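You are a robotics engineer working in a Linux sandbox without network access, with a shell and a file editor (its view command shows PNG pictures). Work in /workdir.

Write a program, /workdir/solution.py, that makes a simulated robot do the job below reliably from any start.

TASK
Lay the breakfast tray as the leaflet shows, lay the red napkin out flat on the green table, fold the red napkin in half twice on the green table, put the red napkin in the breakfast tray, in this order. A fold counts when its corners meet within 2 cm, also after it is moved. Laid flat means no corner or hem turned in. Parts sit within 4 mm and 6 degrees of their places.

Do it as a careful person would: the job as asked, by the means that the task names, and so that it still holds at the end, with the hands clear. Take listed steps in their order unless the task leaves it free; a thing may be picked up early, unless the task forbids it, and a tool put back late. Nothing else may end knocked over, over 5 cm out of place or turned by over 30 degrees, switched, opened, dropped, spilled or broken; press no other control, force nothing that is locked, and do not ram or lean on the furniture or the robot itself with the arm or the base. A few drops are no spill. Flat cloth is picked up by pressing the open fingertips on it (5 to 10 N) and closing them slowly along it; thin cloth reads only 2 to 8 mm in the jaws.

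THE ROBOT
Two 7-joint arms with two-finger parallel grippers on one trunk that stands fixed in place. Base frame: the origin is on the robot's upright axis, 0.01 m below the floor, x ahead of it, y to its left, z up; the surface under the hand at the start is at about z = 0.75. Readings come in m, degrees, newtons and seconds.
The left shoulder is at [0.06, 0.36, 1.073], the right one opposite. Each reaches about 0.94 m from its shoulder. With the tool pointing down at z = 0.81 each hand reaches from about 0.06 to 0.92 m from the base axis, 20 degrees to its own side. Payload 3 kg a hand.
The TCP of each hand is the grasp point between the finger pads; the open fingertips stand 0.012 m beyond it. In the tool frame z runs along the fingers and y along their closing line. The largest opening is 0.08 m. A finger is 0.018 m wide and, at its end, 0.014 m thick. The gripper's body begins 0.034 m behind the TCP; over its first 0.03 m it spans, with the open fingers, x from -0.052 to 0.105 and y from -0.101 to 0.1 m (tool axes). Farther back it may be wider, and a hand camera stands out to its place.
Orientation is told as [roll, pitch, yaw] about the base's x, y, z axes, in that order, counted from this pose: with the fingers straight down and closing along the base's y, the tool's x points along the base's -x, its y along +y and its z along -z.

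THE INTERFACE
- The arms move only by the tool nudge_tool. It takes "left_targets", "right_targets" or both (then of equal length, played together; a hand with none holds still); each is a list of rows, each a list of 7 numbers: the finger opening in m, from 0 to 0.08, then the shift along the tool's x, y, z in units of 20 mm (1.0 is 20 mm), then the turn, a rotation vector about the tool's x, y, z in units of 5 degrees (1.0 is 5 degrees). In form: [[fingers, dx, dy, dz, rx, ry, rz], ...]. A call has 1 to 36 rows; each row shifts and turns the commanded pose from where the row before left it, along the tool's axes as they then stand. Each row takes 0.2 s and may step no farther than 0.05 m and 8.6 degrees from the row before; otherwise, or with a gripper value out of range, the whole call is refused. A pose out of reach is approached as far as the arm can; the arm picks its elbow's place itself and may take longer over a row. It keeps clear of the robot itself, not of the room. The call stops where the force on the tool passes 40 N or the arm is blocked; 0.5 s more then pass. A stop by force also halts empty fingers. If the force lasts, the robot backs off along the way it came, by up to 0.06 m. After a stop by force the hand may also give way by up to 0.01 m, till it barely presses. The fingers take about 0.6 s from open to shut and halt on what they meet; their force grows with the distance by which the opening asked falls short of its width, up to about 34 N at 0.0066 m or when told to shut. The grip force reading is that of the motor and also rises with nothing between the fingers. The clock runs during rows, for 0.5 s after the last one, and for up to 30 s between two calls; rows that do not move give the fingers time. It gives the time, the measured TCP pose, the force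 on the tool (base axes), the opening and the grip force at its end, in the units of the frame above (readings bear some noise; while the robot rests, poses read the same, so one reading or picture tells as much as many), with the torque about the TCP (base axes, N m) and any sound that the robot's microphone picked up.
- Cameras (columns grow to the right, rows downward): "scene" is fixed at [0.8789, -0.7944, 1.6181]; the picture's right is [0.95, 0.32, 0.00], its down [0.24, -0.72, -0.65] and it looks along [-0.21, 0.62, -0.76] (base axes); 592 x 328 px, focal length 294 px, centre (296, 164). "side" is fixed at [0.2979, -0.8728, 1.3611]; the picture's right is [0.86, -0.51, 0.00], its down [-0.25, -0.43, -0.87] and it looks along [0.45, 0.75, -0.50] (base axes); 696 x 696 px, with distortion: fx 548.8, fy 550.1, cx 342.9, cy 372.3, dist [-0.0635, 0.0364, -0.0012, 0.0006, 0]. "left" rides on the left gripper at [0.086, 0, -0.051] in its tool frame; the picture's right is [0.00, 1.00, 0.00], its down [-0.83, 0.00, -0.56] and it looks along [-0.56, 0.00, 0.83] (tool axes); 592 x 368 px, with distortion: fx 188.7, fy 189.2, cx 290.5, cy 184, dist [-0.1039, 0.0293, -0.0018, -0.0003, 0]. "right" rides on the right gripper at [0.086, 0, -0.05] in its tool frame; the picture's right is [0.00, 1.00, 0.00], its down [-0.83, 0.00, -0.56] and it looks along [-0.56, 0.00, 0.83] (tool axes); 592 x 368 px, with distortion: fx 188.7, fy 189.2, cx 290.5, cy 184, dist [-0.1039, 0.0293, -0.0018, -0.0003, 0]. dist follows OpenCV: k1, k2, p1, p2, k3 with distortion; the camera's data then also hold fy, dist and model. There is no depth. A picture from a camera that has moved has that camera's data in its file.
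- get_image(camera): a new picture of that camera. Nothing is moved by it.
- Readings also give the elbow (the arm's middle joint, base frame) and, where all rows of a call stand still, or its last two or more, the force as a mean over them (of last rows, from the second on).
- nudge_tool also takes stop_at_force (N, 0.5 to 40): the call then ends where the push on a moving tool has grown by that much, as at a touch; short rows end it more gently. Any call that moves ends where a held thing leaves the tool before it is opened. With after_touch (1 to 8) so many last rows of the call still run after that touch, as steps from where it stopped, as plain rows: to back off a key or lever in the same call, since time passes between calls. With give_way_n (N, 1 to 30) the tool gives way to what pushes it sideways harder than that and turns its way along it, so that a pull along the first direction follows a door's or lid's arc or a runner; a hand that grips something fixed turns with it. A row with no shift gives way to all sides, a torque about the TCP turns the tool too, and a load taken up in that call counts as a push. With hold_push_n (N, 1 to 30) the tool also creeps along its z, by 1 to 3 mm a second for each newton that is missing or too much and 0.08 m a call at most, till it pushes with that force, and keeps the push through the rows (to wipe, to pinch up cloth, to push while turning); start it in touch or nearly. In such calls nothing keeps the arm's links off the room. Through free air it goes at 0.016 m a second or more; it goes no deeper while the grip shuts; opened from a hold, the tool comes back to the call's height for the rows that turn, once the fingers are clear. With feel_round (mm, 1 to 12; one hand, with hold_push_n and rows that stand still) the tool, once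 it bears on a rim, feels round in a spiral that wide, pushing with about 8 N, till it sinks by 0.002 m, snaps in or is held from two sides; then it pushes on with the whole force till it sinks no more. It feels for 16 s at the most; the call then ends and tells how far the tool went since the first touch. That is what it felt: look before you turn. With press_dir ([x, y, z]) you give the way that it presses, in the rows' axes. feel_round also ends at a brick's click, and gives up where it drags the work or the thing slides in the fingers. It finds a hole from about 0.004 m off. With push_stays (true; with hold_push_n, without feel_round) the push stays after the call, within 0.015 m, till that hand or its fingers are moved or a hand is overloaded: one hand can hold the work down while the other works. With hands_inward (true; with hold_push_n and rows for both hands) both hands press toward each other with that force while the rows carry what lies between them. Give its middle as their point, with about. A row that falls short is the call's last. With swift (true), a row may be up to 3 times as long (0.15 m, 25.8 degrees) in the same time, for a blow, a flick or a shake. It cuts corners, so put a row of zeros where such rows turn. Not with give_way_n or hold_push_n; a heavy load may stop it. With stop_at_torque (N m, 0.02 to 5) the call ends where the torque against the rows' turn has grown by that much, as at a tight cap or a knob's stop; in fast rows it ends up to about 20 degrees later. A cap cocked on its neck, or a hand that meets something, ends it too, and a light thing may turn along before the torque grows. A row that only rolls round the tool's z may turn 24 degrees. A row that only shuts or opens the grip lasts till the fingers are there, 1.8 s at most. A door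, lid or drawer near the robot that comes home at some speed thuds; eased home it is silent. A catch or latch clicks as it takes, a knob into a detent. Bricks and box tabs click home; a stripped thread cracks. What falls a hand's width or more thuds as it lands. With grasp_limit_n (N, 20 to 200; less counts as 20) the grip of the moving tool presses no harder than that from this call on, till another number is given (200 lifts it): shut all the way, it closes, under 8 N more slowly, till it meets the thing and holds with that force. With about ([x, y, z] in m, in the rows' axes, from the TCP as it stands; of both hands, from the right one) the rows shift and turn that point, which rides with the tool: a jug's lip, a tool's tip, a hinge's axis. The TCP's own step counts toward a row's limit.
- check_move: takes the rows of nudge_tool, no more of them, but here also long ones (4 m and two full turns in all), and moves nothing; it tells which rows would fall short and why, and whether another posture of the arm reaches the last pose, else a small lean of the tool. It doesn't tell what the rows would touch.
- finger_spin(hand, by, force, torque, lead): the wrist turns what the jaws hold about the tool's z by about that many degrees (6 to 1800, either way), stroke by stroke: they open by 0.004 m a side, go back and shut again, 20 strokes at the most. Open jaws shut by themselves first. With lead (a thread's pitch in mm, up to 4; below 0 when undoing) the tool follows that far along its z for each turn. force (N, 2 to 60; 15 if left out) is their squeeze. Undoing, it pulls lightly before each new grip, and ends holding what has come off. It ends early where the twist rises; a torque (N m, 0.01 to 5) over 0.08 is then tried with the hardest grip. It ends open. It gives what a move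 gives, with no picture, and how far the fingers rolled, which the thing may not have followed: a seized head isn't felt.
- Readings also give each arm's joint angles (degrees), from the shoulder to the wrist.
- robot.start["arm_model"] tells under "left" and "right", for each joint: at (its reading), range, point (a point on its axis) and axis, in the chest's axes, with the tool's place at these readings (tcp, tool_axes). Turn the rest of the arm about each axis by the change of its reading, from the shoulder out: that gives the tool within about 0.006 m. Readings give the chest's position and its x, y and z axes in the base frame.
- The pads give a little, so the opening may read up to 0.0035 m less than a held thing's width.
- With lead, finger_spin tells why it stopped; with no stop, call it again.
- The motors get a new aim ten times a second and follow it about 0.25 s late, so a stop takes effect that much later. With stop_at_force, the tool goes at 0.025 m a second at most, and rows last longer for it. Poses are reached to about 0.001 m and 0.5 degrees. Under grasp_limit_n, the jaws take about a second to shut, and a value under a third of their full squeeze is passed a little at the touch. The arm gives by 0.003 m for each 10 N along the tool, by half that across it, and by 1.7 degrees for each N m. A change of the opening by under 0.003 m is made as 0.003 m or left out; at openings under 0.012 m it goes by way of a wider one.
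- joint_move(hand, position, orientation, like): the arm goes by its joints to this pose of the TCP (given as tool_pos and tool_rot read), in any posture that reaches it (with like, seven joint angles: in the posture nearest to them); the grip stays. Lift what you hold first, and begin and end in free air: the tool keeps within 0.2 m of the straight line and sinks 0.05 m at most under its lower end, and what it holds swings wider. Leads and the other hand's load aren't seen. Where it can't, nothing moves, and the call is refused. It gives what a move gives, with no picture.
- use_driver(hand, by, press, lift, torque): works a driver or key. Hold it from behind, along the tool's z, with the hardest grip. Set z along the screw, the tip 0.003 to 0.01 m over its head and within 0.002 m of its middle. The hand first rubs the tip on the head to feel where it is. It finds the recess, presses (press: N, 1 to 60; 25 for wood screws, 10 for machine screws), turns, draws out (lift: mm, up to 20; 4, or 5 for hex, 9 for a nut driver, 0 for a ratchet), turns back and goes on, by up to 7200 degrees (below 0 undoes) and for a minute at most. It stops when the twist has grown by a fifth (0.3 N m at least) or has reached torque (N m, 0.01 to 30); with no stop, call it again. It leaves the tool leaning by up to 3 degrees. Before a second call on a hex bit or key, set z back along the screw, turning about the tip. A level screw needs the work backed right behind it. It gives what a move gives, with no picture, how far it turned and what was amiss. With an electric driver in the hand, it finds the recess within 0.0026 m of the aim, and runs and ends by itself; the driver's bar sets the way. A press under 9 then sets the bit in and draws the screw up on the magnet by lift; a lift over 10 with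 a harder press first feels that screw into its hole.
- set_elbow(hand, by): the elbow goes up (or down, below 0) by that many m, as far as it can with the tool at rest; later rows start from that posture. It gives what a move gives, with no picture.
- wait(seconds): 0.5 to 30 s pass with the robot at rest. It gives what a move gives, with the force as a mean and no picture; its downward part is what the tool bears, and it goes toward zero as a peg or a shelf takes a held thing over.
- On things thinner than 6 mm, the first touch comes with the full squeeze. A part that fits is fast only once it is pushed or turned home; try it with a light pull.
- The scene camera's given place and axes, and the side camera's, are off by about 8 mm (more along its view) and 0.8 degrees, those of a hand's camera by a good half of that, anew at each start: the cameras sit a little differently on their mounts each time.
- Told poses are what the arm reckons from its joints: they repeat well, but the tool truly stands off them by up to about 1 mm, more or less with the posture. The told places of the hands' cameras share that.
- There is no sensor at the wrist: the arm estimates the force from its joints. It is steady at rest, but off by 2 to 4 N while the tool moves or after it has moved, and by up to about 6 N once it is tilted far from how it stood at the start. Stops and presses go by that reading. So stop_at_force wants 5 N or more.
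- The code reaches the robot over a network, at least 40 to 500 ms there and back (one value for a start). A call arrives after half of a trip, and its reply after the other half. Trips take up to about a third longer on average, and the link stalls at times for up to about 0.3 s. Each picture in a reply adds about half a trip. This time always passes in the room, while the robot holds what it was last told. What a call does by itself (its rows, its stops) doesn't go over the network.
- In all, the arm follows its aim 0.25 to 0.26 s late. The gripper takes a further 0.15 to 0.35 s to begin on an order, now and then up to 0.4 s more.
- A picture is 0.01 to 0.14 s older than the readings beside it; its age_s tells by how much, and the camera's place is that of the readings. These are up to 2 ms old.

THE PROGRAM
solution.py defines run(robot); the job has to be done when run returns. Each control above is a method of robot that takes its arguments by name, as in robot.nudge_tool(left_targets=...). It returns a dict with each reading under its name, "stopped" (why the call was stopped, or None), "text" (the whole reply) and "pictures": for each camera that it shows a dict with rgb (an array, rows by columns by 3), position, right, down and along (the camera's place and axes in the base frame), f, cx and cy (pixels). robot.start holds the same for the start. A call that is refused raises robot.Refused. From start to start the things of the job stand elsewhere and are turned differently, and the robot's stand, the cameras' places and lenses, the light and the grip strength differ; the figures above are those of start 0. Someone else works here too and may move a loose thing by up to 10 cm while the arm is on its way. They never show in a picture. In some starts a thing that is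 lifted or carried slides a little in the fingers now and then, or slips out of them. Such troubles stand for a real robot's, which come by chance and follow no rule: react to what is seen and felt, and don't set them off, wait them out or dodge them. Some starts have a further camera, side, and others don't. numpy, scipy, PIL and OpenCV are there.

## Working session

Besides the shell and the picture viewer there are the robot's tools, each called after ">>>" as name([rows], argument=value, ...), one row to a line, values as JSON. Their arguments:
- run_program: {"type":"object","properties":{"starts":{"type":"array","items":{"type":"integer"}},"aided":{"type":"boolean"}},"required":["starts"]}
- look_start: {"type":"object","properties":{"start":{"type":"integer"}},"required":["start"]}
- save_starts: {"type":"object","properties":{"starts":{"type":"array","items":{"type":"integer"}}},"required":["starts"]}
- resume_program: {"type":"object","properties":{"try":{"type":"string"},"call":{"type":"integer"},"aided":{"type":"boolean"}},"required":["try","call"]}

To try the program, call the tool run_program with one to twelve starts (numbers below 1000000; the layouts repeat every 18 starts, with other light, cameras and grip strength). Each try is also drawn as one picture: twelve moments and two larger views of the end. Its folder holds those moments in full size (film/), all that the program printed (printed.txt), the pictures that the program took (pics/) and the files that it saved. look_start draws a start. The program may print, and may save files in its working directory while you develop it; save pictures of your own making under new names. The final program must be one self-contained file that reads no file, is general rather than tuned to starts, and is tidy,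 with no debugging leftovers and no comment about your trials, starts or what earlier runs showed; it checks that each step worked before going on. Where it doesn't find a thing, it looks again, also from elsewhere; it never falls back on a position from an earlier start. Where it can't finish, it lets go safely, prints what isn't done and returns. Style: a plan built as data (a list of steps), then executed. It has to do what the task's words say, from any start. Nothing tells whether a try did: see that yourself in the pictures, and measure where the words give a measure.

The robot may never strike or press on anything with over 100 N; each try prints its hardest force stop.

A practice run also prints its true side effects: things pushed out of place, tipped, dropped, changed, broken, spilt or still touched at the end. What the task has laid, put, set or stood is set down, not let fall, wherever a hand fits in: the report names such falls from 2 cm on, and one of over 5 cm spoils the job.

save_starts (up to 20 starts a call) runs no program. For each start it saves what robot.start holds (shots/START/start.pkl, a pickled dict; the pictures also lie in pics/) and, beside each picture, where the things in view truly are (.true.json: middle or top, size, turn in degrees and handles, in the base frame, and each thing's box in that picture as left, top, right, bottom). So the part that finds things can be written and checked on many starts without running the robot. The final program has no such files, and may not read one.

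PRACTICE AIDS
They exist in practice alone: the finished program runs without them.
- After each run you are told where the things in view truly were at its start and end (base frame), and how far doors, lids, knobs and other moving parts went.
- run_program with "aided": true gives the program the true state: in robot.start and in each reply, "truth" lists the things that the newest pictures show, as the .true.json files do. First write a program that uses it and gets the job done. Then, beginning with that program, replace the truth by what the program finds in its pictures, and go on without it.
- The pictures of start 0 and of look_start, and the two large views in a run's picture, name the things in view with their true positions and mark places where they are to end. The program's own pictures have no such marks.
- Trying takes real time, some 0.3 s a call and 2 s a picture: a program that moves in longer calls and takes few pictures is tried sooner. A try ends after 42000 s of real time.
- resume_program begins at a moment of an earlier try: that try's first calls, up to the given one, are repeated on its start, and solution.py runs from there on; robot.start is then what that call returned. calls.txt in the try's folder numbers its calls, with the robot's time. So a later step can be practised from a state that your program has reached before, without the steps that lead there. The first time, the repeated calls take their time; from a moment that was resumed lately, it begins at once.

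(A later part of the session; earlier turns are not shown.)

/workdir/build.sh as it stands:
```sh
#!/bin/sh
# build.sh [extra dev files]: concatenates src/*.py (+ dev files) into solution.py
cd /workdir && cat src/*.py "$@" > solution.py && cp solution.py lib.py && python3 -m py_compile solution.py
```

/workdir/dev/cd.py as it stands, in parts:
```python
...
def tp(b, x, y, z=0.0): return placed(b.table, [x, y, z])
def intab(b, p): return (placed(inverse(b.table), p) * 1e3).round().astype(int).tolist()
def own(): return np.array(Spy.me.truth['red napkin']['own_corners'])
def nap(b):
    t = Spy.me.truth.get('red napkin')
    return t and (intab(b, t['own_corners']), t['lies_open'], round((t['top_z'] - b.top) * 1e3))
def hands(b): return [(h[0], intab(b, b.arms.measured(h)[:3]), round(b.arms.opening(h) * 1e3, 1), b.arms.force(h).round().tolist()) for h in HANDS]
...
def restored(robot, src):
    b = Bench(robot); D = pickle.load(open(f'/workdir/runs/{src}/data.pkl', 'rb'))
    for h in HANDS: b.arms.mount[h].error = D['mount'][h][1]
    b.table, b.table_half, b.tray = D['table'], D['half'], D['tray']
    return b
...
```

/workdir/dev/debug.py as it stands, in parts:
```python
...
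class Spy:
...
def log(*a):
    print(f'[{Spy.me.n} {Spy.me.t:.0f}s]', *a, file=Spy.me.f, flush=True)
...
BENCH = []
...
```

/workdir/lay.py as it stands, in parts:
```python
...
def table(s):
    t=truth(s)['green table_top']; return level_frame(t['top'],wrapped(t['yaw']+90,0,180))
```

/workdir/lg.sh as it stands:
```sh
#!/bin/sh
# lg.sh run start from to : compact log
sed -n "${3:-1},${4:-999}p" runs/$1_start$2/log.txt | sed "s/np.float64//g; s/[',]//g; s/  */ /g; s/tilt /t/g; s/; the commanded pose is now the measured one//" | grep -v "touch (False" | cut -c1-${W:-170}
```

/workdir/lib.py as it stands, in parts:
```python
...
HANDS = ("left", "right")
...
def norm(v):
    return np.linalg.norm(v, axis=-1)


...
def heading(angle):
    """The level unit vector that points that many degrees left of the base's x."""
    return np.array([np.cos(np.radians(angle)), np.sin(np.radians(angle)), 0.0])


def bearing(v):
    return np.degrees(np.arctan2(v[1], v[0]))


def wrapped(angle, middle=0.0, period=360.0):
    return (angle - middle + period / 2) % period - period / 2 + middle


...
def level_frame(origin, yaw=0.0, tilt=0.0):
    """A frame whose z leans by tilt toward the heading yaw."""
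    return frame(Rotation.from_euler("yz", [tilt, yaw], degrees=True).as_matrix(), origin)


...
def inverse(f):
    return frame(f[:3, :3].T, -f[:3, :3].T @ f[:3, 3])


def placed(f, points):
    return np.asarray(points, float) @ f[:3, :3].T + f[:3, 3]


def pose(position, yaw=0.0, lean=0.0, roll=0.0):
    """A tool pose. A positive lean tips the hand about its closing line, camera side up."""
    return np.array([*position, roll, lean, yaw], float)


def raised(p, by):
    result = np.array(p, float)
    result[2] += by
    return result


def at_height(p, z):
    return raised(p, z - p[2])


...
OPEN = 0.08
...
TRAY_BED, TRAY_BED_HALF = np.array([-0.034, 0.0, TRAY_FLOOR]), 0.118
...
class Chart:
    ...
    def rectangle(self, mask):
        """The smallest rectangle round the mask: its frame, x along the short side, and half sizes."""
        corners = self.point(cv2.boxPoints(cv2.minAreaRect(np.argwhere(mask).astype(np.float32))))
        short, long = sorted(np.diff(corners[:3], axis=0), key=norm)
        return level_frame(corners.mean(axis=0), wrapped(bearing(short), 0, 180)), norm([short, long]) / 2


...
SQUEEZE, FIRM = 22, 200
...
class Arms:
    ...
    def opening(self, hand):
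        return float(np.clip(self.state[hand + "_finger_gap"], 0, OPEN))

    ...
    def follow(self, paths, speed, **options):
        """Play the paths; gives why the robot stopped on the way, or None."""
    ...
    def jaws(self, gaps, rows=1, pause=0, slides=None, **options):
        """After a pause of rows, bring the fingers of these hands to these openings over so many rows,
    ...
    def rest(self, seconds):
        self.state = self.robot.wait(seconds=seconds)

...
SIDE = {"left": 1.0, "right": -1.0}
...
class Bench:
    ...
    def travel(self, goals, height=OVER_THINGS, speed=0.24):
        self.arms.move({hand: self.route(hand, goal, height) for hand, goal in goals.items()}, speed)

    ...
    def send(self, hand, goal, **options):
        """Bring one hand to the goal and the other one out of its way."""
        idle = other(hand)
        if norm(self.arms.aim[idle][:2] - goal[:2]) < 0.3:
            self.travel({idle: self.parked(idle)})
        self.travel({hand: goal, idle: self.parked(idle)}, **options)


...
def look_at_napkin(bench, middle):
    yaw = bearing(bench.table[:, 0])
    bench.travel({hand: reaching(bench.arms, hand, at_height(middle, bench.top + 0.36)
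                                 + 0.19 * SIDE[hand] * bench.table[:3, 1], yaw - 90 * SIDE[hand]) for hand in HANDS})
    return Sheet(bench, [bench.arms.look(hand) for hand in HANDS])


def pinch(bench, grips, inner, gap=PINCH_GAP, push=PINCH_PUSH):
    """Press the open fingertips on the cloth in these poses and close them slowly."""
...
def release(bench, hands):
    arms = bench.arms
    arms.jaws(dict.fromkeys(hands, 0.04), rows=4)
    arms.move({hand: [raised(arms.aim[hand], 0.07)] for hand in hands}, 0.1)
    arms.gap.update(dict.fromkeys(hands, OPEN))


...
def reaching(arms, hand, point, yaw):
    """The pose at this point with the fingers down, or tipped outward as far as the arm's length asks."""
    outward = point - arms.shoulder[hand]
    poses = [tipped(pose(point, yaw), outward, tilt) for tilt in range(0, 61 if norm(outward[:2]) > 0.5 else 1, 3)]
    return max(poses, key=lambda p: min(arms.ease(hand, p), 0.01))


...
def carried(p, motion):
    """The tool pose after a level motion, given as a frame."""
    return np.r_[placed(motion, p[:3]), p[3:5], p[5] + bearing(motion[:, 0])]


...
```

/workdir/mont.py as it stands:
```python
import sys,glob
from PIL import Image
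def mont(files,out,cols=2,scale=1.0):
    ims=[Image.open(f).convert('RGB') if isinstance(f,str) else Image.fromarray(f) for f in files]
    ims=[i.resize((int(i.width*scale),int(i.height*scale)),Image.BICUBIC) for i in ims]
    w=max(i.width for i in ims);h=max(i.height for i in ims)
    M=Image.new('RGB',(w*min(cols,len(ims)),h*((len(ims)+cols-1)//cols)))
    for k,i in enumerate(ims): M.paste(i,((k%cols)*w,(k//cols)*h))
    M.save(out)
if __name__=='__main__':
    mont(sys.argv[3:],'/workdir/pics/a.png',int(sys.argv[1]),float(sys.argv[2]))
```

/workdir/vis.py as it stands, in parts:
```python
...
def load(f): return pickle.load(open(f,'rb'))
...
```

View /workdir/pics/a.png

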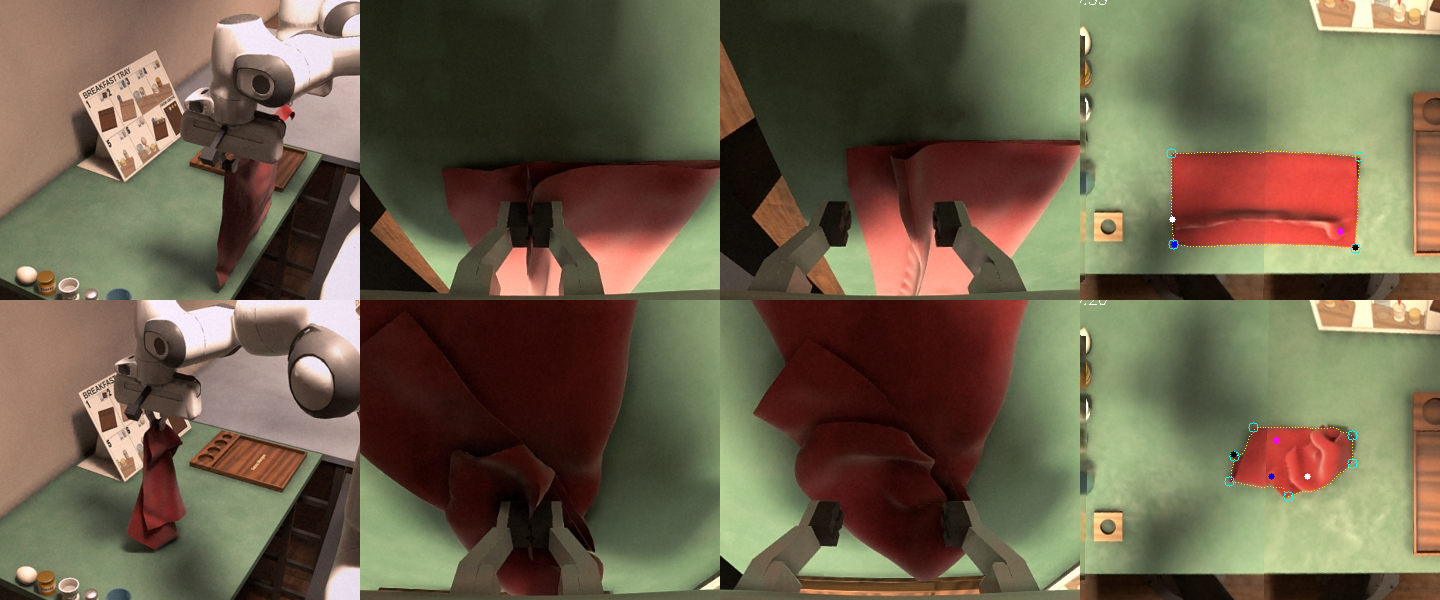

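```bash
cd /workdir
cat > dev/fx.py <<'E'
def miss(pairs):
    o = own(); return [((o[i] - o[j]) @ BENCH[-1].table[:3, :3] * 1e3).round().astype(int).tolist() for i, j in pairs]
def shot(b, cam):
    im = np.array(b.robot.get_image(camera=cam)['pictures'][cam]['rgb'], np.uint8)
    im = cv2.resize(im, (500, 500))[120:420, 100:460] if cam == 'side' else im[20:320, 70:430] if cam == 'scene' else cv2.resize(im[:340, 86:494], (360, 300))
    cv2.imwrite(f'shot_{Spy.me.n:04d}.png', im[..., ::-1]); log('shot', nap(b), [round(b.arms.opening(h) * 1e3, 1) for h in HANDS])
class Held:
    def __init__(s, b, hs, E): s.b = b; s.held = {h: carried(at_height(b.arms.aim[h], b.top), inverse(E)) for h in hs}
    def go(s, F, *stops, speed=.12, **o):
        a = s.b.arms
        def at(h, x, z, y=0): p = carried(s.held[h] + [x, y, z, 0, 0, 0], F); return reaching(a, h, p[:3], p[5])
        return a.follow({h: [at(h, *q) for q in stops] for h in s.held}, speed, **o)
    def lay(s, G, H, drag=.04, z=.026):
        a = s.b.arms
        s.go(G, (-H - drag, H + .03)); a.rest(1); shot(s.b, 'side')
        s.go(G, (-H, H - .01), (-.02, z + .01), (-.01, z), speed=.08); shot(s.b, list(s.held)[0])
        a.jaws(dict.fromkeys(s.held, .03), 3)
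        s.go(G, (.03, z + .002), (.04, .07), speed=.06); a.gap.update(dict.fromkeys(s.held, OPEN))
def quad(b, s, yaw):
    F, half = s.chart.rectangle(s.mask); F = level_frame(at_height(F[:3, 3], b.top), wrapped(bearing(F[:, 0]), yaw, 90))
    c = [s.edge[(placed(inverse(F), s.edge) @ [*sd, 0]).argmax()] for sd in ((1, 1), (-1, 1), (-1, -1), (1, -1))]
    return np.array([at_height(min([q.point for q in s.corners], key=lambda q: norm(q - p)), b.top) for p in c])
E
cat > dev/x.py <<'E'
@spied
def run(robot):
    b = restored(robot, '015_start8')
    a = b.arms; Y = bearing(b.table[:, 0]); M = tp(b, -.14, .1); ex, ey = b.table[:3, 0], b.table[:3, 1]
    s = look_at_napkin(b, M); q = quad(b, s, Y); m = [(q[0] + q[1]) / 2, (q[2] + q[3]) / 2]; y = bearing(m[0] - m[1]) - 90; E = level_frame(q.mean(0), y); W = norm(m[0] - m[1]) / 2
    pinch(b, {h: pose(placed(E, [0, (W - .018) * SIDE[h], .012]), y - 90 * SIDE[h]) for h in HANDS}, dict.fromkeys(HANDS, 0), .05)
    H = Held(b, HANDS, E); H.go(E, (0, .21)); H.lay(level_frame(tp(b, -.07, .1), Y), .165)
    s = look_at_napkin(b, M); q = quad(b, s, Y); log('FOLD1', miss([(0, 1), (3, 2)]), intab(b, q))
    y = bearing(q[0] + q[1] - q[2] - q[3]) - 90; E = level_frame(q.mean(0), y); W = norm(q[0] + q[3] - q[1] - q[2]) / 4
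    pinch(b, {'right': pose(placed(E, [W - .03, 0, .015]), y)}, {'right': 0}, .08); shot(b, 'right')
    H = Held(b, ['right'], E); H.go(E, (.02, .07)); shot(b, 'right'); H.go(E, (.04, .04)); a.jaws({'right': .05}, 3); H.go(E, (.04, .1)); shot(b, 'right')
    s = look_at_napkin(b, M)
E
./build.sh dev/debug.py dev/cd.py dev/fx.py dev/x.py && python -c "import solution"
cat > fv.py <<'E'
import sys,glob,numpy as np
from PIL import Image
from mont import mont
# fv.py RUN [cols scale from to]
d=glob.glob(f'runs/{sys.argv[1]}*')[0]; A=sys.argv[2:]+[4,1,1,999][len(sys.argv)-2:]
P=sorted(glob.glob(d+'/shot_*')+glob.glob(d+'/top_*'),key=lambda f:f[-8:])[int(A[2]):int(A[3])]
mont([np.array(Image.open(f))[10:,40:400] if 'top_' in f else f for f in P],'pics/a.png',int(A[0]),float(A[1]))
E
```

```text
(no output)
```

>>> resume_program(try="015_start8", call=98, aided=true)

```text
start 8: the program ran to its end; ended at 280 s after 37 calls; force stops 0; side effects: none; picture: runs/021_start8/film.png
truly, at the start (base frame, m): blue juice glass middle [0.684, 0.289, 0.785], turned -95.0 degrees; white egg cup middle [0.555, 0.289, 0.77], turned -84.0 degrees; small honey jar middle [0.484, 0.188, 0.767], turned -155.0 degrees; salt shaker middle [0.777, 0.237, 0.776], turned 175.0 degrees; white egg middle [0.412, 0.022, 0.764], turned 4.0 degrees; red napkin middle [0.546, -0.047, 0.766], its own corners [[0.501, 0.039, 0.745], [0.456, -0.044, 0.751], [0.526, -0.077, 0.787], [0.648, -0.014, 0.745]], 27% lying open; green table top [0.648, -0.122, 0.744], turned -95.0 degrees; breakfast tray top [0.435, -0.429, 0.75], turned -95.0 degrees; breakfast tray middle [0.469, -0.432, 0.753], turned -95.0 degrees; egg rest middle [0.435, 0.309, 0.751], turned -95.0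 degrees; breakfast tray leaflet middle [0.852, -0.369, 0.877], turned -97.0 degrees
truly, at the end (base frame, m): blue juice glass middle [0.524, 0.355, 0.785], turned -80.0 degrees; white egg cup middle [0.663, 0.343, 0.77], turned -69.0 degrees; small honey jar middle [0.733, 0.336, 0.767], turned -141.0 degrees; salt shaker middle [0.598, 0.352, 0.776], turned -172.0 degrees; white egg middle [0.797, 0.331, 0.764], turned 84.0 degrees; red napkin middle [0.552, -0.009, 0.751], its own corners [[0.492, 0.154, 0.746], [0.477, 0.143, 0.745], [0.459, -0.155, 0.745], [0.457, -0.14, 0.745]], 41% lying open; green table top [0.648, -0.122, 0.744], turned -95.0 degrees; breakfast tray top [0.435, -0.429, 0.75], turned -95.0 degrees; egg rest middle [0.435, 0.309, 0.751], turned -95.0 degrees; breakfast tray middle [0.469, -0.432, 0.753], turned -95.0 degrees
```

```bash
cd /workdir && W=120 ./lg.sh 021 8 | sed 's/\.0\b//g'; python fv.py 021
```

```text
[6 212s] sheet 1.055 ([[-307 281 6] [58 293 1] [82 -65 1] [-280 -89 1]] 0.99 11)
[11 225s] pinch [(l [-124 266 30] 2.2 [0 -2 -2]) (r [-100 -59 30] 2.2 [0 -1 0])]
[15 231s] shot ([[-269 299 31] [-269 284 19] [-270 -83 15] [-271 -69 19]] 0.09 201) [2.2 2.2]
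[17 236s] shot ([[-225 301 2] [-240 286 1] [-236 -83 1] [-243 -72 1]] 0.47 32) [2.2 2.2]
[22 248s] sheet 0.538 ([[-228 298 2] [-242 284 1] [-236 -83 1] [-243 -72 1]] 0.51 18)
[22 248s] FOLD1 [[14 14 1] [-7 11 0]] [[-61 282 0] [-230 298 0] [-240 -83 0] [-59 -81 0]]
[27 265s] pinch [(l [-350 633 340] 79.9 [1 -1 -0]) (r [-89 103 31] 3 [1 1 -1])]
[28 265s] shot ([[-202 282 3] [-218 270 1] [-210 -70 1] [-216 -56 1]] 0.43 40) [79.9 3]
[30 266s] shot ([[-181 265 3] [-197 253 1] [-185 -52 1] [-191 -39 1]] 0.39 75) [79.9 3]
[34 275s] shot ([[-182 261 2] [-196 249 1] [-187 -49 1] [-190 -35 1]] 0.41 47) [79.9 50]
[37 279s] sheet 0.427 ([[-182 261 2] [-196 249 1] [-187 -49 1] [-190 -35 1]] 0.41 47)
[37 279s] END real 120
```

View /workdir/pics/a.png

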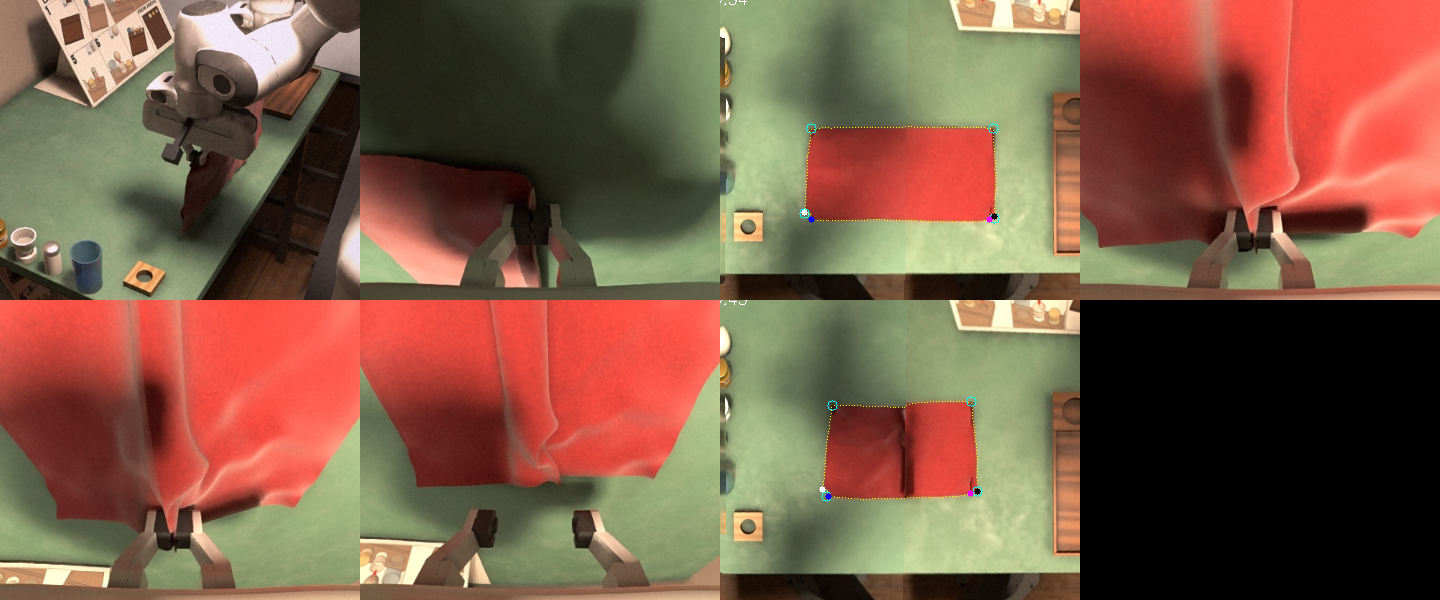

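```bash
cd /workdir
cat > dev/x.py <<'E'
@spied
def run(robot):
    b = restored(robot, '015_start8')
    a = b.arms; Y = bearing(b.table[:, 0]); M = tp(b, -.14, .1); ex, ey = b.table[:3, 0], b.table[:3, 1]
    E = level_frame(tp(b, -.115, .103), Y - 90)
    b.send('right', pose(placed(E, [0, 0, .022]), Y)); shot(b, 'right')
    a.jaws({'right': 0.}, 12, grasp_limit_n=FIRM); shot(b, 'right')
    H = Held(b, ['right'], E); H.go(E, (0, .21)); H.lay(level_frame(tp(b, -.14, -.05), Y - 90), .145, z=.03)
    s = look_at_napkin(b, M); q = quad(b, s, Y); log('FOLD2', miss([(0, 2), (1, 2), (3, 2)]), intab(b, q))
    E = level_frame((q[2] + q[3]) / 2, bearing(q[3] - q[2]) - 90)
    pinch(b, {'right': pose(placed(E, [-.03, 0, .019]), bearing(E[:, 0]) + 180)}, {'right': 0}, .05); shot(b, 'right')
    H = Held(b, ['right'], E); H.go(E, (-.1, .21)); H.lay(level_frame(placed(b.tray, TRAY_BED + [0, -.095, 0]), bearing(b.tray[:, 0]) - 90), .155, drag=.02, z=.03)
    a.go('right', pose(placed(b.tray, [0, 0, .2]), Y)); shot(b, 'right'); log('TRAY', miss([(0, 2), (1, 2), (3, 2)]))
E
./build.sh dev/debug.py dev/cd.py dev/fx.py dev/x.py && python -c "import solution"; tail -2 runs/021_start8/calls.txt
```

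```text
134 279.6 s get_image
135 279.9 s get_image
```

>>> resume_program(try="021_start8", call=135, aided=true)

```text
start 8: the program ran to its end; ended at 350 s after 35 calls; force stops 0; side effects: none; picture: runs/022_start8/film.png
truly, at the start (base frame, m): blue juice glass middle [0.684, 0.289, 0.785], turned -95.0 degrees; white egg cup middle [0.555, 0.289, 0.77], turned -84.0 degrees; small honey jar middle [0.484, 0.188, 0.767], turned -155.0 degrees; salt shaker middle [0.777, 0.237, 0.776], turned 175.0 degrees; white egg middle [0.412, 0.022, 0.764], turned 4.0 degrees; red napkin middle [0.546, -0.047, 0.766], its own corners [[0.501, 0.039, 0.745], [0.456, -0.044, 0.751], [0.526, -0.077, 0.787], [0.648, -0.014, 0.745]], 27% lying open; green table top [0.648, -0.122, 0.744], turned -95.0 degrees; breakfast tray top [0.435, -0.429, 0.75], turned -95.0 degrees; breakfast tray middle [0.469, -0.432, 0.753], turned -95.0 degrees; egg rest middle [0.435, 0.309, 0.751], turned -95.0 degrees; breakfast tray leaflet middle [0.852, -0.369, 0.877], turned -97.0 degrees
truly, at the end (base frame, m): blue juice glass middle [0.524, 0.355, 0.785], turned -80.0 degrees; white egg cup middle [0.663, 0.343, 0.77], turned -69.0 degrees; small honey jar middle [0.733, 0.336, 0.767], turned -141.0 degrees; salt shaker middle [0.598, 0.352, 0.776], turned -172.0 degrees; white egg middle [0.797, 0.331, 0.764], turned 84.0 degrees; red napkin middle [0.449, -0.376, 0.76], its own corners [[0.363, -0.364, 0.751], [0.486, -0.225, 0.746], [0.476, -0.205, 0.745], [0.418, -0.313, 0.758]], 31% lying open; green table top [0.648, -0.122, 0.744], turned -95.0 degrees; breakfast tray top [0.435, -0.429, 0.75], turned -95.0 degrees; breakfast tray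 middle [0.469, -0.432, 0.753], turned -95.0 degrees; breakfast tray leaflet middle [0.852, -0.369, 0.877], turned -97.0 degrees; egg rest middle [0.435, 0.309, 0.751], turned -95.0 degrees
```

```bash
cd /workdir && W=120 ./lg.sh 022 8 | sed 's/\.0\b//g'; python fv.py 022 5 0.85 0
```

```text
[6 290s] shot ([[-182 261 2] [-196 249 1] [-187 -49 1] [-190 -35 1]] 0.41 46) [79.9 50]
[8 296s] shot ([[-184 256 4] [-196 249 1] [-188 -43 1] [-192 -5 1]] 0.39 51) [79.9 2.6]
[12 301s] shot ([[-207 157 4] [-222 147 8] [-204 117 2] [-206 118 43]] 0.08 204) [79.9 2.6]
[14 305s] shot ([[-217 107 21] [-224 101 12] [-213 78 1] [-220 60 3]] 0.21 59) [79.9 2.6]
[19 315s] sheet 0.263 ([[-217 108 21] [-224 102 10] [-213 78 1] [-220 60 3]] 0.26 44)
[19 315s] FOLD2 [[-5 30 20] [-11 24 9] [-7 -18 2]] [[-47 104 0] [-229 98 0] [-222 -90 0] [-37 -40 0]]
[23 329s] ! nudge_tool [stopped in row 18 (right hand): the held thing left the tool]
[24 330s] pinch [(l [-349 634 340] 79.9 [1 -0 -0]) (r [-137 -35 35] 1.9 [-0 1 -1])]
[25 330s] shot ([[-219 101 12] [-221 102 8] [-209 76 1] [-217 60 4]] 0.24 51) [79.9 1.9]
[29 338s] shot ([[-250 -139 78] [-180 -45 1] [-171 -43 1] [-206 -171 13]] 0.2 193) [79.9 1.9]
[31 342s] shot ([[-261 -257 10] [-153 -116 2] [-165 -98 1] [-213 -210 14]] 0.3 58) [79.9 1.9]
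[35 349s] shot ([[-263 -266 7] [-153 -116 2] [-165 -98 1] [-213 -210 14]] 0.31 52) [79.9 79.9]
[35 349s] TRAY [[-98 -169 6] [12 -19 1] [-48 -113 13]]
[35 349s] END real 154
```

View /workdir/pics/a.png

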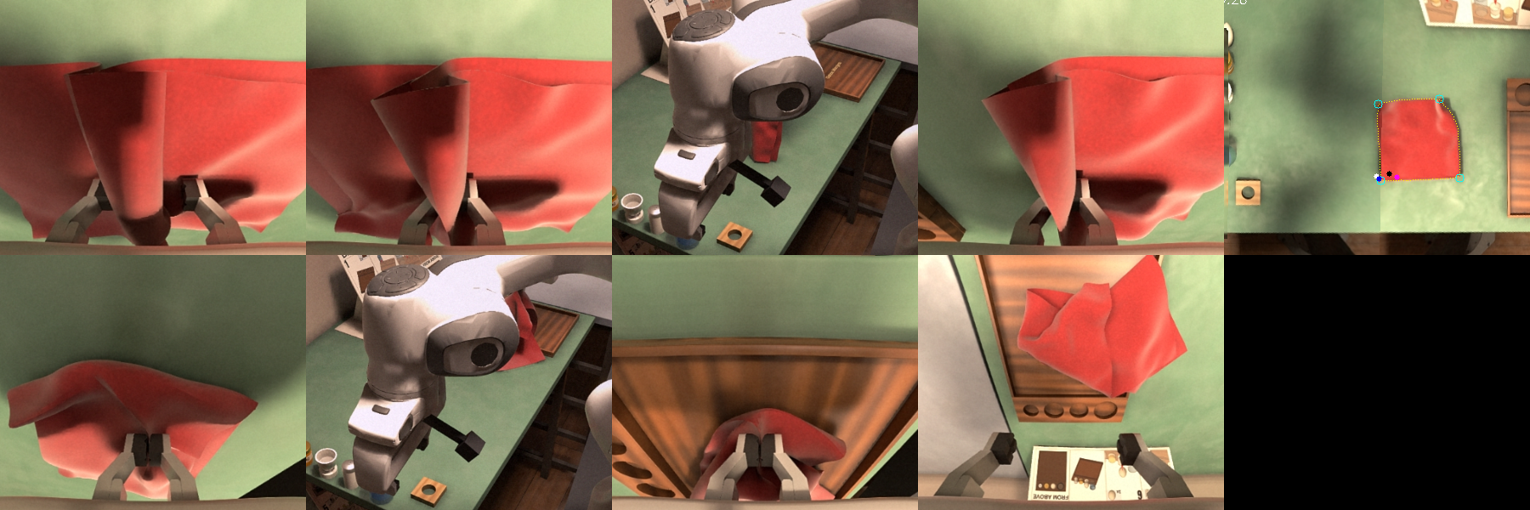

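```bash
cd /workdir
python - <<'E'
import numpy as np,glob
for r in ('018','017'):
  for f in sorted(glob.glob(f'/workdir/runs/{r}_start8/mask_*'))[:12]:
    o=np.load(f)['own']*1e3; n=np.linalg.norm
    print([int(n(o[i]-o[(i+1)%4])) for i in range(4)],int(n(o[0]-o[2])),int(n(o[1]-o[3])),end=' | ')
  print()
E
```

```text
[364, 359, 363, 371] 520 510 | [363, 358, 362, 372] 525 503 | [364, 365, 345, 349] 523 481 | [366, 363, 343, 367] 517 502 | [367, 363, 351, 362] 514 506 | [350, 370, 367, 374] 522 511 | [342, 373, 360, 365] 518 501 | [353, 366, 367, 363] 517 508 | [357, 371, 357, 339] 492 514 | [358, 367, 356, 367] 509 515 | [348, 372, 336, 362] 505 498 | [350, 367, 353, 363] 506 508 | 
[364, 359, 363, 371] 520 510 | [372, 360, 359, 373] 522 512 | [357, 371, 364, 358] 527 497 | [365, 355, 362, 373] 529 500 | [372, 366, 367, 357] 526 507 | [343, 348, 330, 357] 500 475 | [357, 358, 336, 341] 508 476 | [366, 329, 355, 351] 515 475 | [363, 360, 361, 345] 511 500 | [367, 353, 361, 367] 521 504 | [364, 372, 368, 331] 523 490 | [365, 320, 360, 352] 499 489 | 
```

```bash
cd /workdir && cat > dev/x.py <<'E'
@spied
def run(robot):
    b = restored(robot, '015_start8')
    a = b.arms; Y = bearing(b.table[:, 0]); M = tp(b, -.14, .1); ex, ey = b.table[:3, 0], b.table[:3, 1]
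    s = look_at_napkin(b, M); q = quad(b, s, Y)
    for yaw, z, lean in ((45, .05, 0), (45, .04, -15), (135, .05, 0)):
        b.travel({h: pose(at_height(c, b.top + z), Y - yaw * SIDE[h], lean) for h, c in zip(HANDS, q[1:3])}, .05)
        for h in HANDS: shot(b, h)
    # drag the top corners
    o = own(); G = {h: pose(at_height(c + .025 * ex - .025 * ey * SIDE[h], b.top + .021), Y - 45 * SIDE[h]) for h, c in zip(HANDS, q[1:3])}
    a.gap.update(dict.fromkeys(HANDS, 0.)); b.travel({h: raised(g, .02) for h, g in G.items()}, .05); a.follow({h: [g] for h, g in G.items()}, .025, stop_at_force=6)
    a.jaws(dict.fromkeys(HANDS, 0.), 1, 5, dict.fromkeys(HANDS, 1e-9), hold_push_n=4, push_stays=True); log(hands(b))
    a.follow({h: [a.aim[h] + np.r_[(o[j] - o[i]) * [1, 1, 0], 0, 0, 0]] for h, (i, j) in zip(HANDS, ((0, 1), (3, 2)))}, .01, hold_push_n=4); log(hands(b))
    a.follow({h: [raised(a.aim[h], .035)] for h in HANDS}, .05); a.jaws(dict.fromkeys(HANDS, OPEN))
    for h in HANDS: shot(b, h)
    log(miss([(0, 1), (3, 2)]))
E
./build.sh dev/debug.py dev/cd.py dev/fx.py dev/x.py && python -c "import solution"; sed -n 119,121p runs/021_start8/calls.txt
```

```text
119 248.6 s get_image
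120 248.9 s get_image
121 252.1 s nudge_tool
```

>>> resume_program(try="021_start8", call=120, aided=true)

```text
start 8: the program ran to its end; ended at 278 s after 23 calls; force stops 0; side effects: none; picture: runs/023_start8/film.png
truly, at the start (base frame, m): blue juice glass middle [0.684, 0.289, 0.785], turned -95.0 degrees; white egg cup middle [0.555, 0.289, 0.77], turned -84.0 degrees; small honey jar middle [0.484, 0.188, 0.767], turned -155.0 degrees; salt shaker middle [0.777, 0.237, 0.776], turned 175.0 degrees; white egg middle [0.412, 0.022, 0.764], turned 4.0 degrees; red napkin middle [0.546, -0.047, 0.766], its own corners [[0.501, 0.039, 0.745], [0.456, -0.044, 0.751], [0.526, -0.077, 0.787], [0.648, -0.014, 0.745]], 27% lying open; green table top [0.648, -0.122, 0.744], turned -95.0 degrees; breakfast tray top [0.435, -0.429, 0.75], turned -95.0 degrees; breakfast tray middle [0.469, -0.432, 0.753], turned -95.0 degrees; egg rest middle [0.435, 0.309, 0.751], turned -95.0 degrees; breakfast tray leaflet middle [0.852, -0.369, 0.877], turned -97.0 degrees
truly, at the end (base frame, m): blue juice glass middle [0.524, 0.355, 0.785], turned -80.0 degrees; white egg cup middle [0.663, 0.343, 0.77], turned -69.0 degrees; small honey jar middle [0.733, 0.336, 0.767], turned -141.0 degrees; salt shaker middle [0.598, 0.352, 0.776], turned -172.0 degrees; white egg middle [0.797, 0.331, 0.764], turned 84.0 degrees; red napkin middle [0.502, -0.007, 0.746], its own corners [[0.434, 0.185, 0.746], [0.42, 0.171, 0.745], [0.408, -0.186, 0.745], [0.402, -0.174, 0.745]], 50% lying open; green table top [0.648, -0.122, 0.744], turned -95.0 degrees; breakfast tray top [0.435, -0.429, 0.75], turned -95.0 degrees; egg rest middle [0.435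, 0.309, 0.751], turned -95.0 degrees; breakfast tray middle [0.469, -0.432, 0.753], turned -95.0 degrees; egg boiler leaflet middle [0.755, 0.089, 0.542], turned -95.0 degrees
```

```bash
cd /workdir && W=120 ./lg.sh 023 8 | sed 's/\.0\b//g' | tail -7; python - <<'E'
import glob,cv2,numpy as np
from mont import mont
P=sorted(glob.glob('/workdir/runs/023_start8/pics/1*.png'))[-8:]
ims=[]
for f in P:
    im=cv2.imread(f)[60:260,170:410,::-1]; g=np.percentile(im[...,0],97); ims.append(cv2.resize(np.clip(im*(240/g),0,255).astype(np.uint8),None,fx=1.6,fy=1.6,interpolation=cv2.INTER_CUBIC))
mont(ims,'pics/a.png',4)
E
```

```text
[15 263s] shot ([[-228 298 2] [-242 284 1] [-236 -83 1] [-243 -72 1]] 0.51 18) [79.9 79.5]
[18 272s] [(l [-203 273 15] 0 [-1 -0 5]) (r [-215 -58 21] 0 [1 -0 3])]
[19 274s] [(l [-218 259 15] 0 [2 0 4]) (r [-208 -69 18] 0 [1 0 1])]
[22 278s] shot ([[-243 287 2] [-256 272 1] [-235 -85 1] [-242 -74 1]] 0.5 18) [79.9 79.5]
[23 278s] shot ([[-243 287 2] [-256 272 1] [-235 -85 1] [-242 -74 1]] 0.5 18) [79.9 79.5]
[23 278s] [[13 15 1] [-7 11 0]]
[23 278s] END real 29
```

View /workdir/pics/a.png

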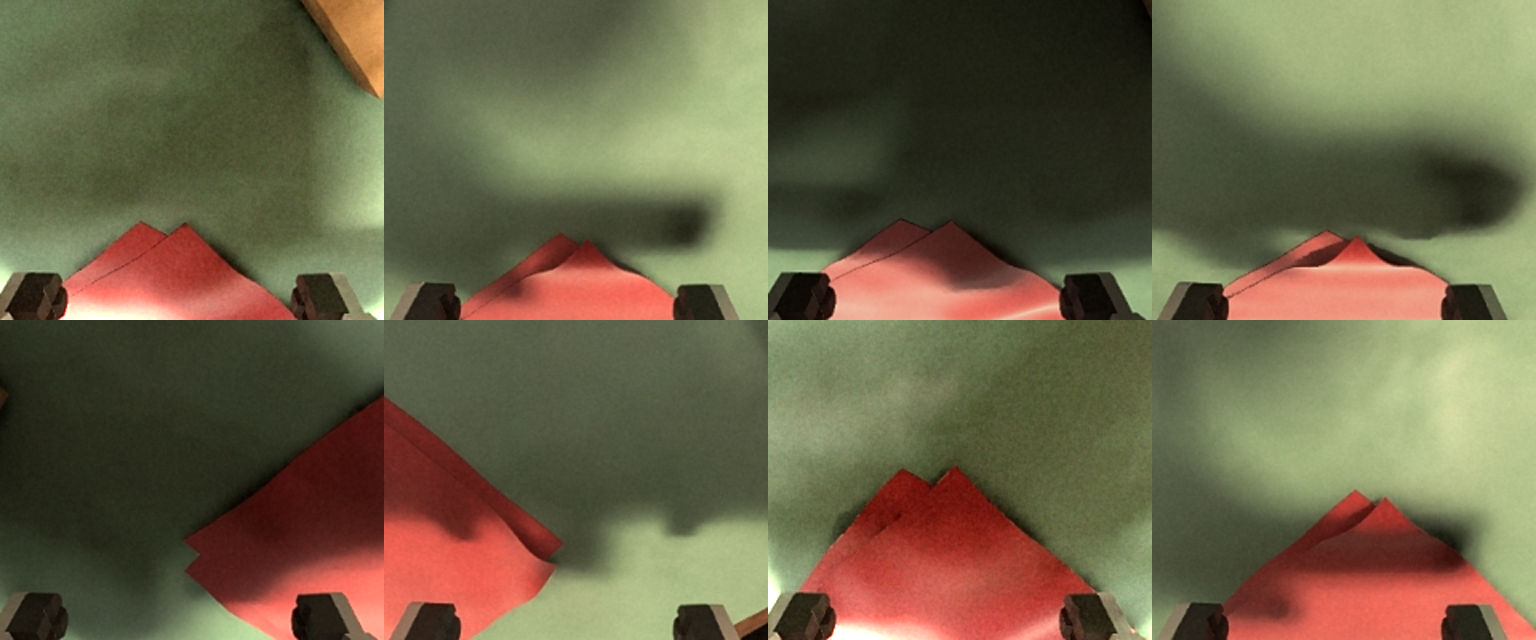

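```bash
cd /workdir
cat > dev/x.py <<'E'
@spied
def run(robot):
    b = restored(robot, '015_start8')
    a = b.arms; Y = bearing(b.table[:, 0]); M = tp(b, -.14, .1); ex, ey = b.table[:3, 0], b.table[:3, 1]
    s = look_at_napkin(b, M); q = quad(b, s, Y)
    y = bearing(q[0] + q[1] - q[2] - q[3]) - 90; E = level_frame(q.mean(0), y - 90)
    pinch(b, {'right': pose(placed(E, [0, 0, .015]), y)}, {'right': 0}, .08, 10); shot(b, 'right')
    H = Held(b, ['right'], E); H.go(E, (0, .21)); H.lay(level_frame(tp(b, -.14, -.05), Y - 90), .15, z=.03)
    s = look_at_napkin(b, M); q = quad(b, s, Y); log('FOLD2', miss([(0, 2), (1, 2), (3, 2)]), intab(b, q))
    E = level_frame((q[2] + q[3]) / 2, bearing(q[3] - q[2]) - 90)
    pinch(b, {'right': pose(placed(E, [-.02, 0, .019]), bearing(E[:, 0]) + 90)}, {'right': 1}, .07); shot(b, 'right')
    H = Held(b, ['right'], E); H.go(E, (-.1, .21)); H.lay(level_frame(placed(b.tray, TRAY_BED + [0, -.095, 0]), bearing(b.tray[:, 0]) - 90), .135, drag=.02, z=.03)
    a.go('right', pose(placed(b.tray, [0, 0, .2]), Y)); shot(b, 'right'); log('TRAY', miss([(0, 2), (1, 2), (3, 2)]))
E
./build.sh dev/debug.py dev/cd.py dev/fx.py dev/x.py && python -c "import solution"
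```

```text
(no output)
```

>>> resume_program(try="021_start8", call=120, aided=true)

```text
start 8: the program ran to its end; ended at 325 s after 39 calls; force stops 0; side effects: none; picture: runs/024_start8/film.png
truly, at the start (base frame, m): blue juice glass middle [0.684, 0.289, 0.785], turned -95.0 degrees; white egg cup middle [0.555, 0.289, 0.77], turned -84.0 degrees; small honey jar middle [0.484, 0.188, 0.767], turned -155.0 degrees; salt shaker middle [0.777, 0.237, 0.776], turned 175.0 degrees; white egg middle [0.412, 0.022, 0.764], turned 4.0 degrees; red napkin middle [0.546, -0.047, 0.766], its own corners [[0.501, 0.039, 0.745], [0.456, -0.044, 0.751], [0.526, -0.077, 0.787], [0.648, -0.014, 0.745]], 27% lying open; green table top [0.648, -0.122, 0.744], turned -95.0 degrees; breakfast tray top [0.435, -0.429, 0.75], turned -95.0 degrees; breakfast tray middle [0.469, -0.432, 0.753], turned -95.0 degrees; egg rest middle [0.435, 0.309, 0.751], turned -95.0 degrees; breakfast tray leaflet middle [0.852, -0.369, 0.877], turned -97.0 degrees
truly, at the end (base frame, m): blue juice glass middle [0.524, 0.355, 0.785], turned -80.0 degrees; white egg cup middle [0.663, 0.343, 0.77], turned -69.0 degrees; small honey jar middle [0.733, 0.336, 0.767], turned -141.0 degrees; salt shaker middle [0.598, 0.352, 0.776], turned -172.0 degrees; white egg middle [0.797, 0.331, 0.764], turned 84.0 degrees; red napkin middle [0.45, -0.406, 0.76], its own corners [[0.366, -0.326, 0.758], [0.41, -0.292, 0.774], [0.388, -0.296, 0.77], [0.391, -0.354, 0.752]], 26% lying open; green table top [0.648, -0.122, 0.744], turned -95.0 degrees; breakfast tray top [0.435, -0.429, 0.75], turned -95.0 degrees; breakfast tray middle [0.469, -0.432, 0.753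], turned -95.0 degrees; breakfast tray leaflet middle [0.852, -0.369, 0.877], turned -97.0 degrees; egg rest middle [0.435, 0.309, 0.751], turned -95.0 degrees
```

```bash
cd /workdir && W=120 ./lg.sh 024 8 | sed 's/\.0\b//g'; python fv.py 024 4 0.85 1
```

```text
[6 252s] sheet 0.539 ([[-228 298 2] [-242 284 1] [-236 -83 1] [-243 -72 1]] 0.51 18)
[11 273s] pinch [(l [-350 633 340] 79.9 [-1 0 -0]) (r [-147 106 29] 2.6 [1 0 0])]
[12 273s] shot ([[-231 271 4] [-240 265 1] [-234 -58 1] [-243 -31 1]] 0.44 60) [79.9 2.6]
[16 279s] shot ([[-207 182 9] [-208 152 1] [-226 123 1] [-221 141 25]] 0.1 192) [79.9 2.6]
[18 283s] shot ([[-242 113 14] [-223 127 2] [-223 57 1] [-215 57 3]] 0.23 65) [79.9 2.6]
[23 292s] sheet 0.27 ([[-242 113 12] [-223 127 2] [-222 57 1] [-215 57 3]] 0.27 46)
[23 292s] FOLD2 [[-20 56 11] [-2 70 1] [7 0 2]] [[-62 116 0] [-218 131 0] [-230 -87 0] [-53 -39 0]]
[28 307s] pinch [(l [-350 633 340] 79.9 [-0 -1 0]) (r [-156 -11 32] 2.6 [-0 1 0])]
[29 307s] shot ([[-246 127 10] [-235 139 4] [-222 66 1] [-217 68 3]] 0.21 64) [79.9 2.6]
[33 315s] shot ([[-269 -177 21] [-232 -159 1] [-249 -178 1] [-234 -229 36]] 0.09 183) [79.9 2.6]
[35 318s] shot ([[-262 -211 15] [-223 -189 30] [-244 -195 26] [-236 -254 8]] 0.23 64) [79.9 2.6]
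[39 325s] shot ([[-263 -228 14] [-223 -190 30] [-244 -196 26] [-236 -254 8]] 0.26 42) [79.9 79.9]
[39 325s] TRAY [[-19 -32 -12] [22 6 4] [8 -57 -18]]
[39 325s] END real 165
```

View /workdir/pics/a.png

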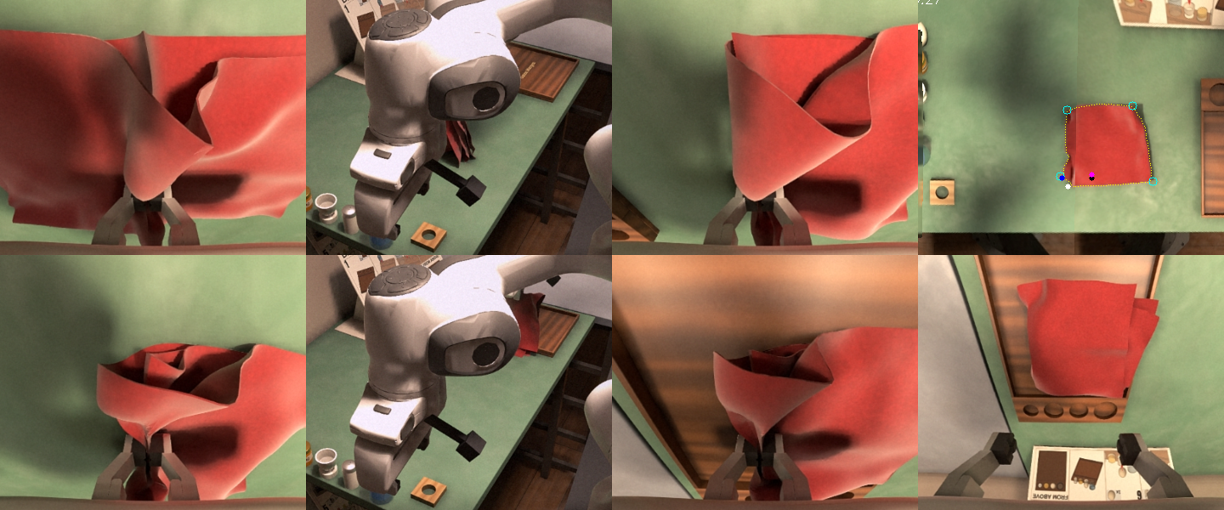

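```bash
cd /workdir
cat >> dev/fx.py <<'E'
def fold1(b, M, th, gap=.05):
    Y = bearing(b.table[:, 0])
    s = look_at_napkin(b, M); q = quad(b, s, Y); m = [(q[0] + q[1]) / 2, (q[2] + q[3]) / 2]; y = bearing(m[0] - m[1]) - 90; E = level_frame(q.mean(0), y); W = norm(m[0] - m[1]) / 2
    pinch(b, {h: pose(placed(E, [0, (W - .018) * SIDE[h], .012]), y - 90 * SIDE[h]) for h in HANDS}, dict.fromkeys(HANDS, 0), gap)
    H = Held(b, HANDS, E); H.go(E, (0, .21)); H.go(level_frame(M, Y + th / 2), (-.1, .21)); H.lay(level_frame(M + .09 * heading(Y + th), Y + th), .17)
    log('FOLD1', miss([(0, 1), (3, 2)]))
def fold2(b, M, th, gap=.06, push=10, ins=(.028, .016)):
    Y = bearing(b.table[:, 0]) + th
    s = look_at_napkin(b, M); q = quad(b, s, Y); m = [(q[0] + q[1]) / 2, (q[2] + q[3]) / 2]; y = bearing(m[0] - m[1]) - 90; E = level_frame(q.mean(0), y); W = norm(m[0] - m[1]) / 2
    pinch(b, {h: pose(placed(E, [0, (W - i) * SIDE[h], .015]), y - 90 * SIDE[h]) for h, i in zip(HANDS, ins)}, dict.fromkeys(HANDS, 0), gap, push); shot(b, 'left'); shot(b, 'right')
    H = Held(b, HANDS, E); H.go(E, (0, .21)); H.lay(level_frame(M + .09 * heading(Y), Y), .165, z=.03)
    s = look_at_napkin(b, M); log('FOLD2', miss([(0, 2), (1, 2), (3, 2)])); return s
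def to_tray(b, s, th, gap=.045, inset=.012, z=.11):
    Y = bearing(b.table[:, 0]) + th; q = quad(b, s, Y); a = b.arms
    E = level_frame((q[0] + q[3]) / 2, bearing(q[0] - q[3]) - 90)
    pinch(b, {'right': pose(placed(E, [-inset, 0, .019]), bearing(E[:, 0]) + 90)}, {'right': 1}, gap); shot(b, 'right')
    G = level_frame(placed(b.tray, TRAY_BED + [0, -.095, 0]), bearing(b.tray[:, 0]) - 90)
    H = Held(b, ['right'], E); H.go(E, (-.02, z)); H.go(G, (-.26, z)); shot(b, 'scene'); H.go(G, (-.1, z), speed=.08); shot(b, 'scene'); H.go(G, (0, .035), speed=.06); shot(b, 'right')
    a.jaws({'right': .03}, 3); H.go(G, (.03, .037), (.04, .08), speed=.06)
    a.go('right', pose(placed(b.tray, [0, 0, .2]), 0)); shot(b, 'right'); log('TRAY', miss([(0, 2), (1, 2), (3, 2)]))
E
cat > dev/x.py <<'E'
@spied
def run(robot):
    b = restored(robot, '015_start8'); M = tp(b, -.14, .1)
    fold1(b, M, 45); s = fold2(b, M, -45); to_tray(b, s, -45)
E
./build.sh dev/debug.py dev/cd.py dev/fx.py dev/x.py && python -c "import solution"
```

```text
(no output)
```

>>> resume_program(try="015_start8", call=98, aided=true)

```text
start 8: the program ran to its end; ended at 334 s after 58 calls; force stops 0; side effects: none; picture: runs/025_start8/film.png
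truly, at the start (base frame, m): blue juice glass middle [0.684, 0.289, 0.785], turned -95.0 degrees; white egg cup middle [0.555, 0.289, 0.77], turned -84.0 degrees; small honey jar middle [0.484, 0.188, 0.767], turned -155.0 degrees; salt shaker middle [0.777, 0.237, 0.776], turned 175.0 degrees; white egg middle [0.412, 0.022, 0.764], turned 4.0 degrees; red napkin middle [0.546, -0.047, 0.766], its own corners [[0.501, 0.039, 0.745], [0.456, -0.044, 0.751], [0.526, -0.077, 0.787], [0.648, -0.014, 0.745]], 27% lying open; green table top [0.648, -0.122, 0.744], turned -95.0 degrees; breakfast tray top [0.435, -0.429, 0.75], turned -95.0 degrees; breakfast tray middle [0.469, -0.432, 0.753], turned -95.0 degrees; egg rest middle [0.435, 0.309, 0.751], turned -95.0 degrees; breakfast tray leaflet middle [0.852, -0.369, 0.877], turned -97.0 degrees
truly, at the end (base frame, m): blue juice glass middle [0.524, 0.355, 0.785], turned -80.0 degrees; white egg cup middle [0.663, 0.343, 0.77], turned -69.0 degrees; small honey jar middle [0.733, 0.336, 0.767], turned -141.0 degrees; salt shaker middle [0.598, 0.352, 0.776], turned -172.0 degrees; white egg middle [0.797, 0.331, 0.764], turned 84.0 degrees; red napkin middle [0.436, -0.35, 0.765], its own corners [[0.326, -0.28, 0.758], [0.354, -0.174, 0.745], [0.479, -0.255, 0.745], [0.392, -0.365, 0.753]], 36% lying open; green table top [0.648, -0.122, 0.744], turned -95.0 degrees; breakfast tray top [0.435, -0.429, 0.75], turned -95.0 degrees; breakfast tray middle [0.469, -0.432, 0.753], turned -95.0 degrees; breakfast tray leaflet middle [0.852, -0.369, 0.877], turned -97.0 degrees; egg rest middle [0.435, 0.309, 0.751], turned -95.0 degrees
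```

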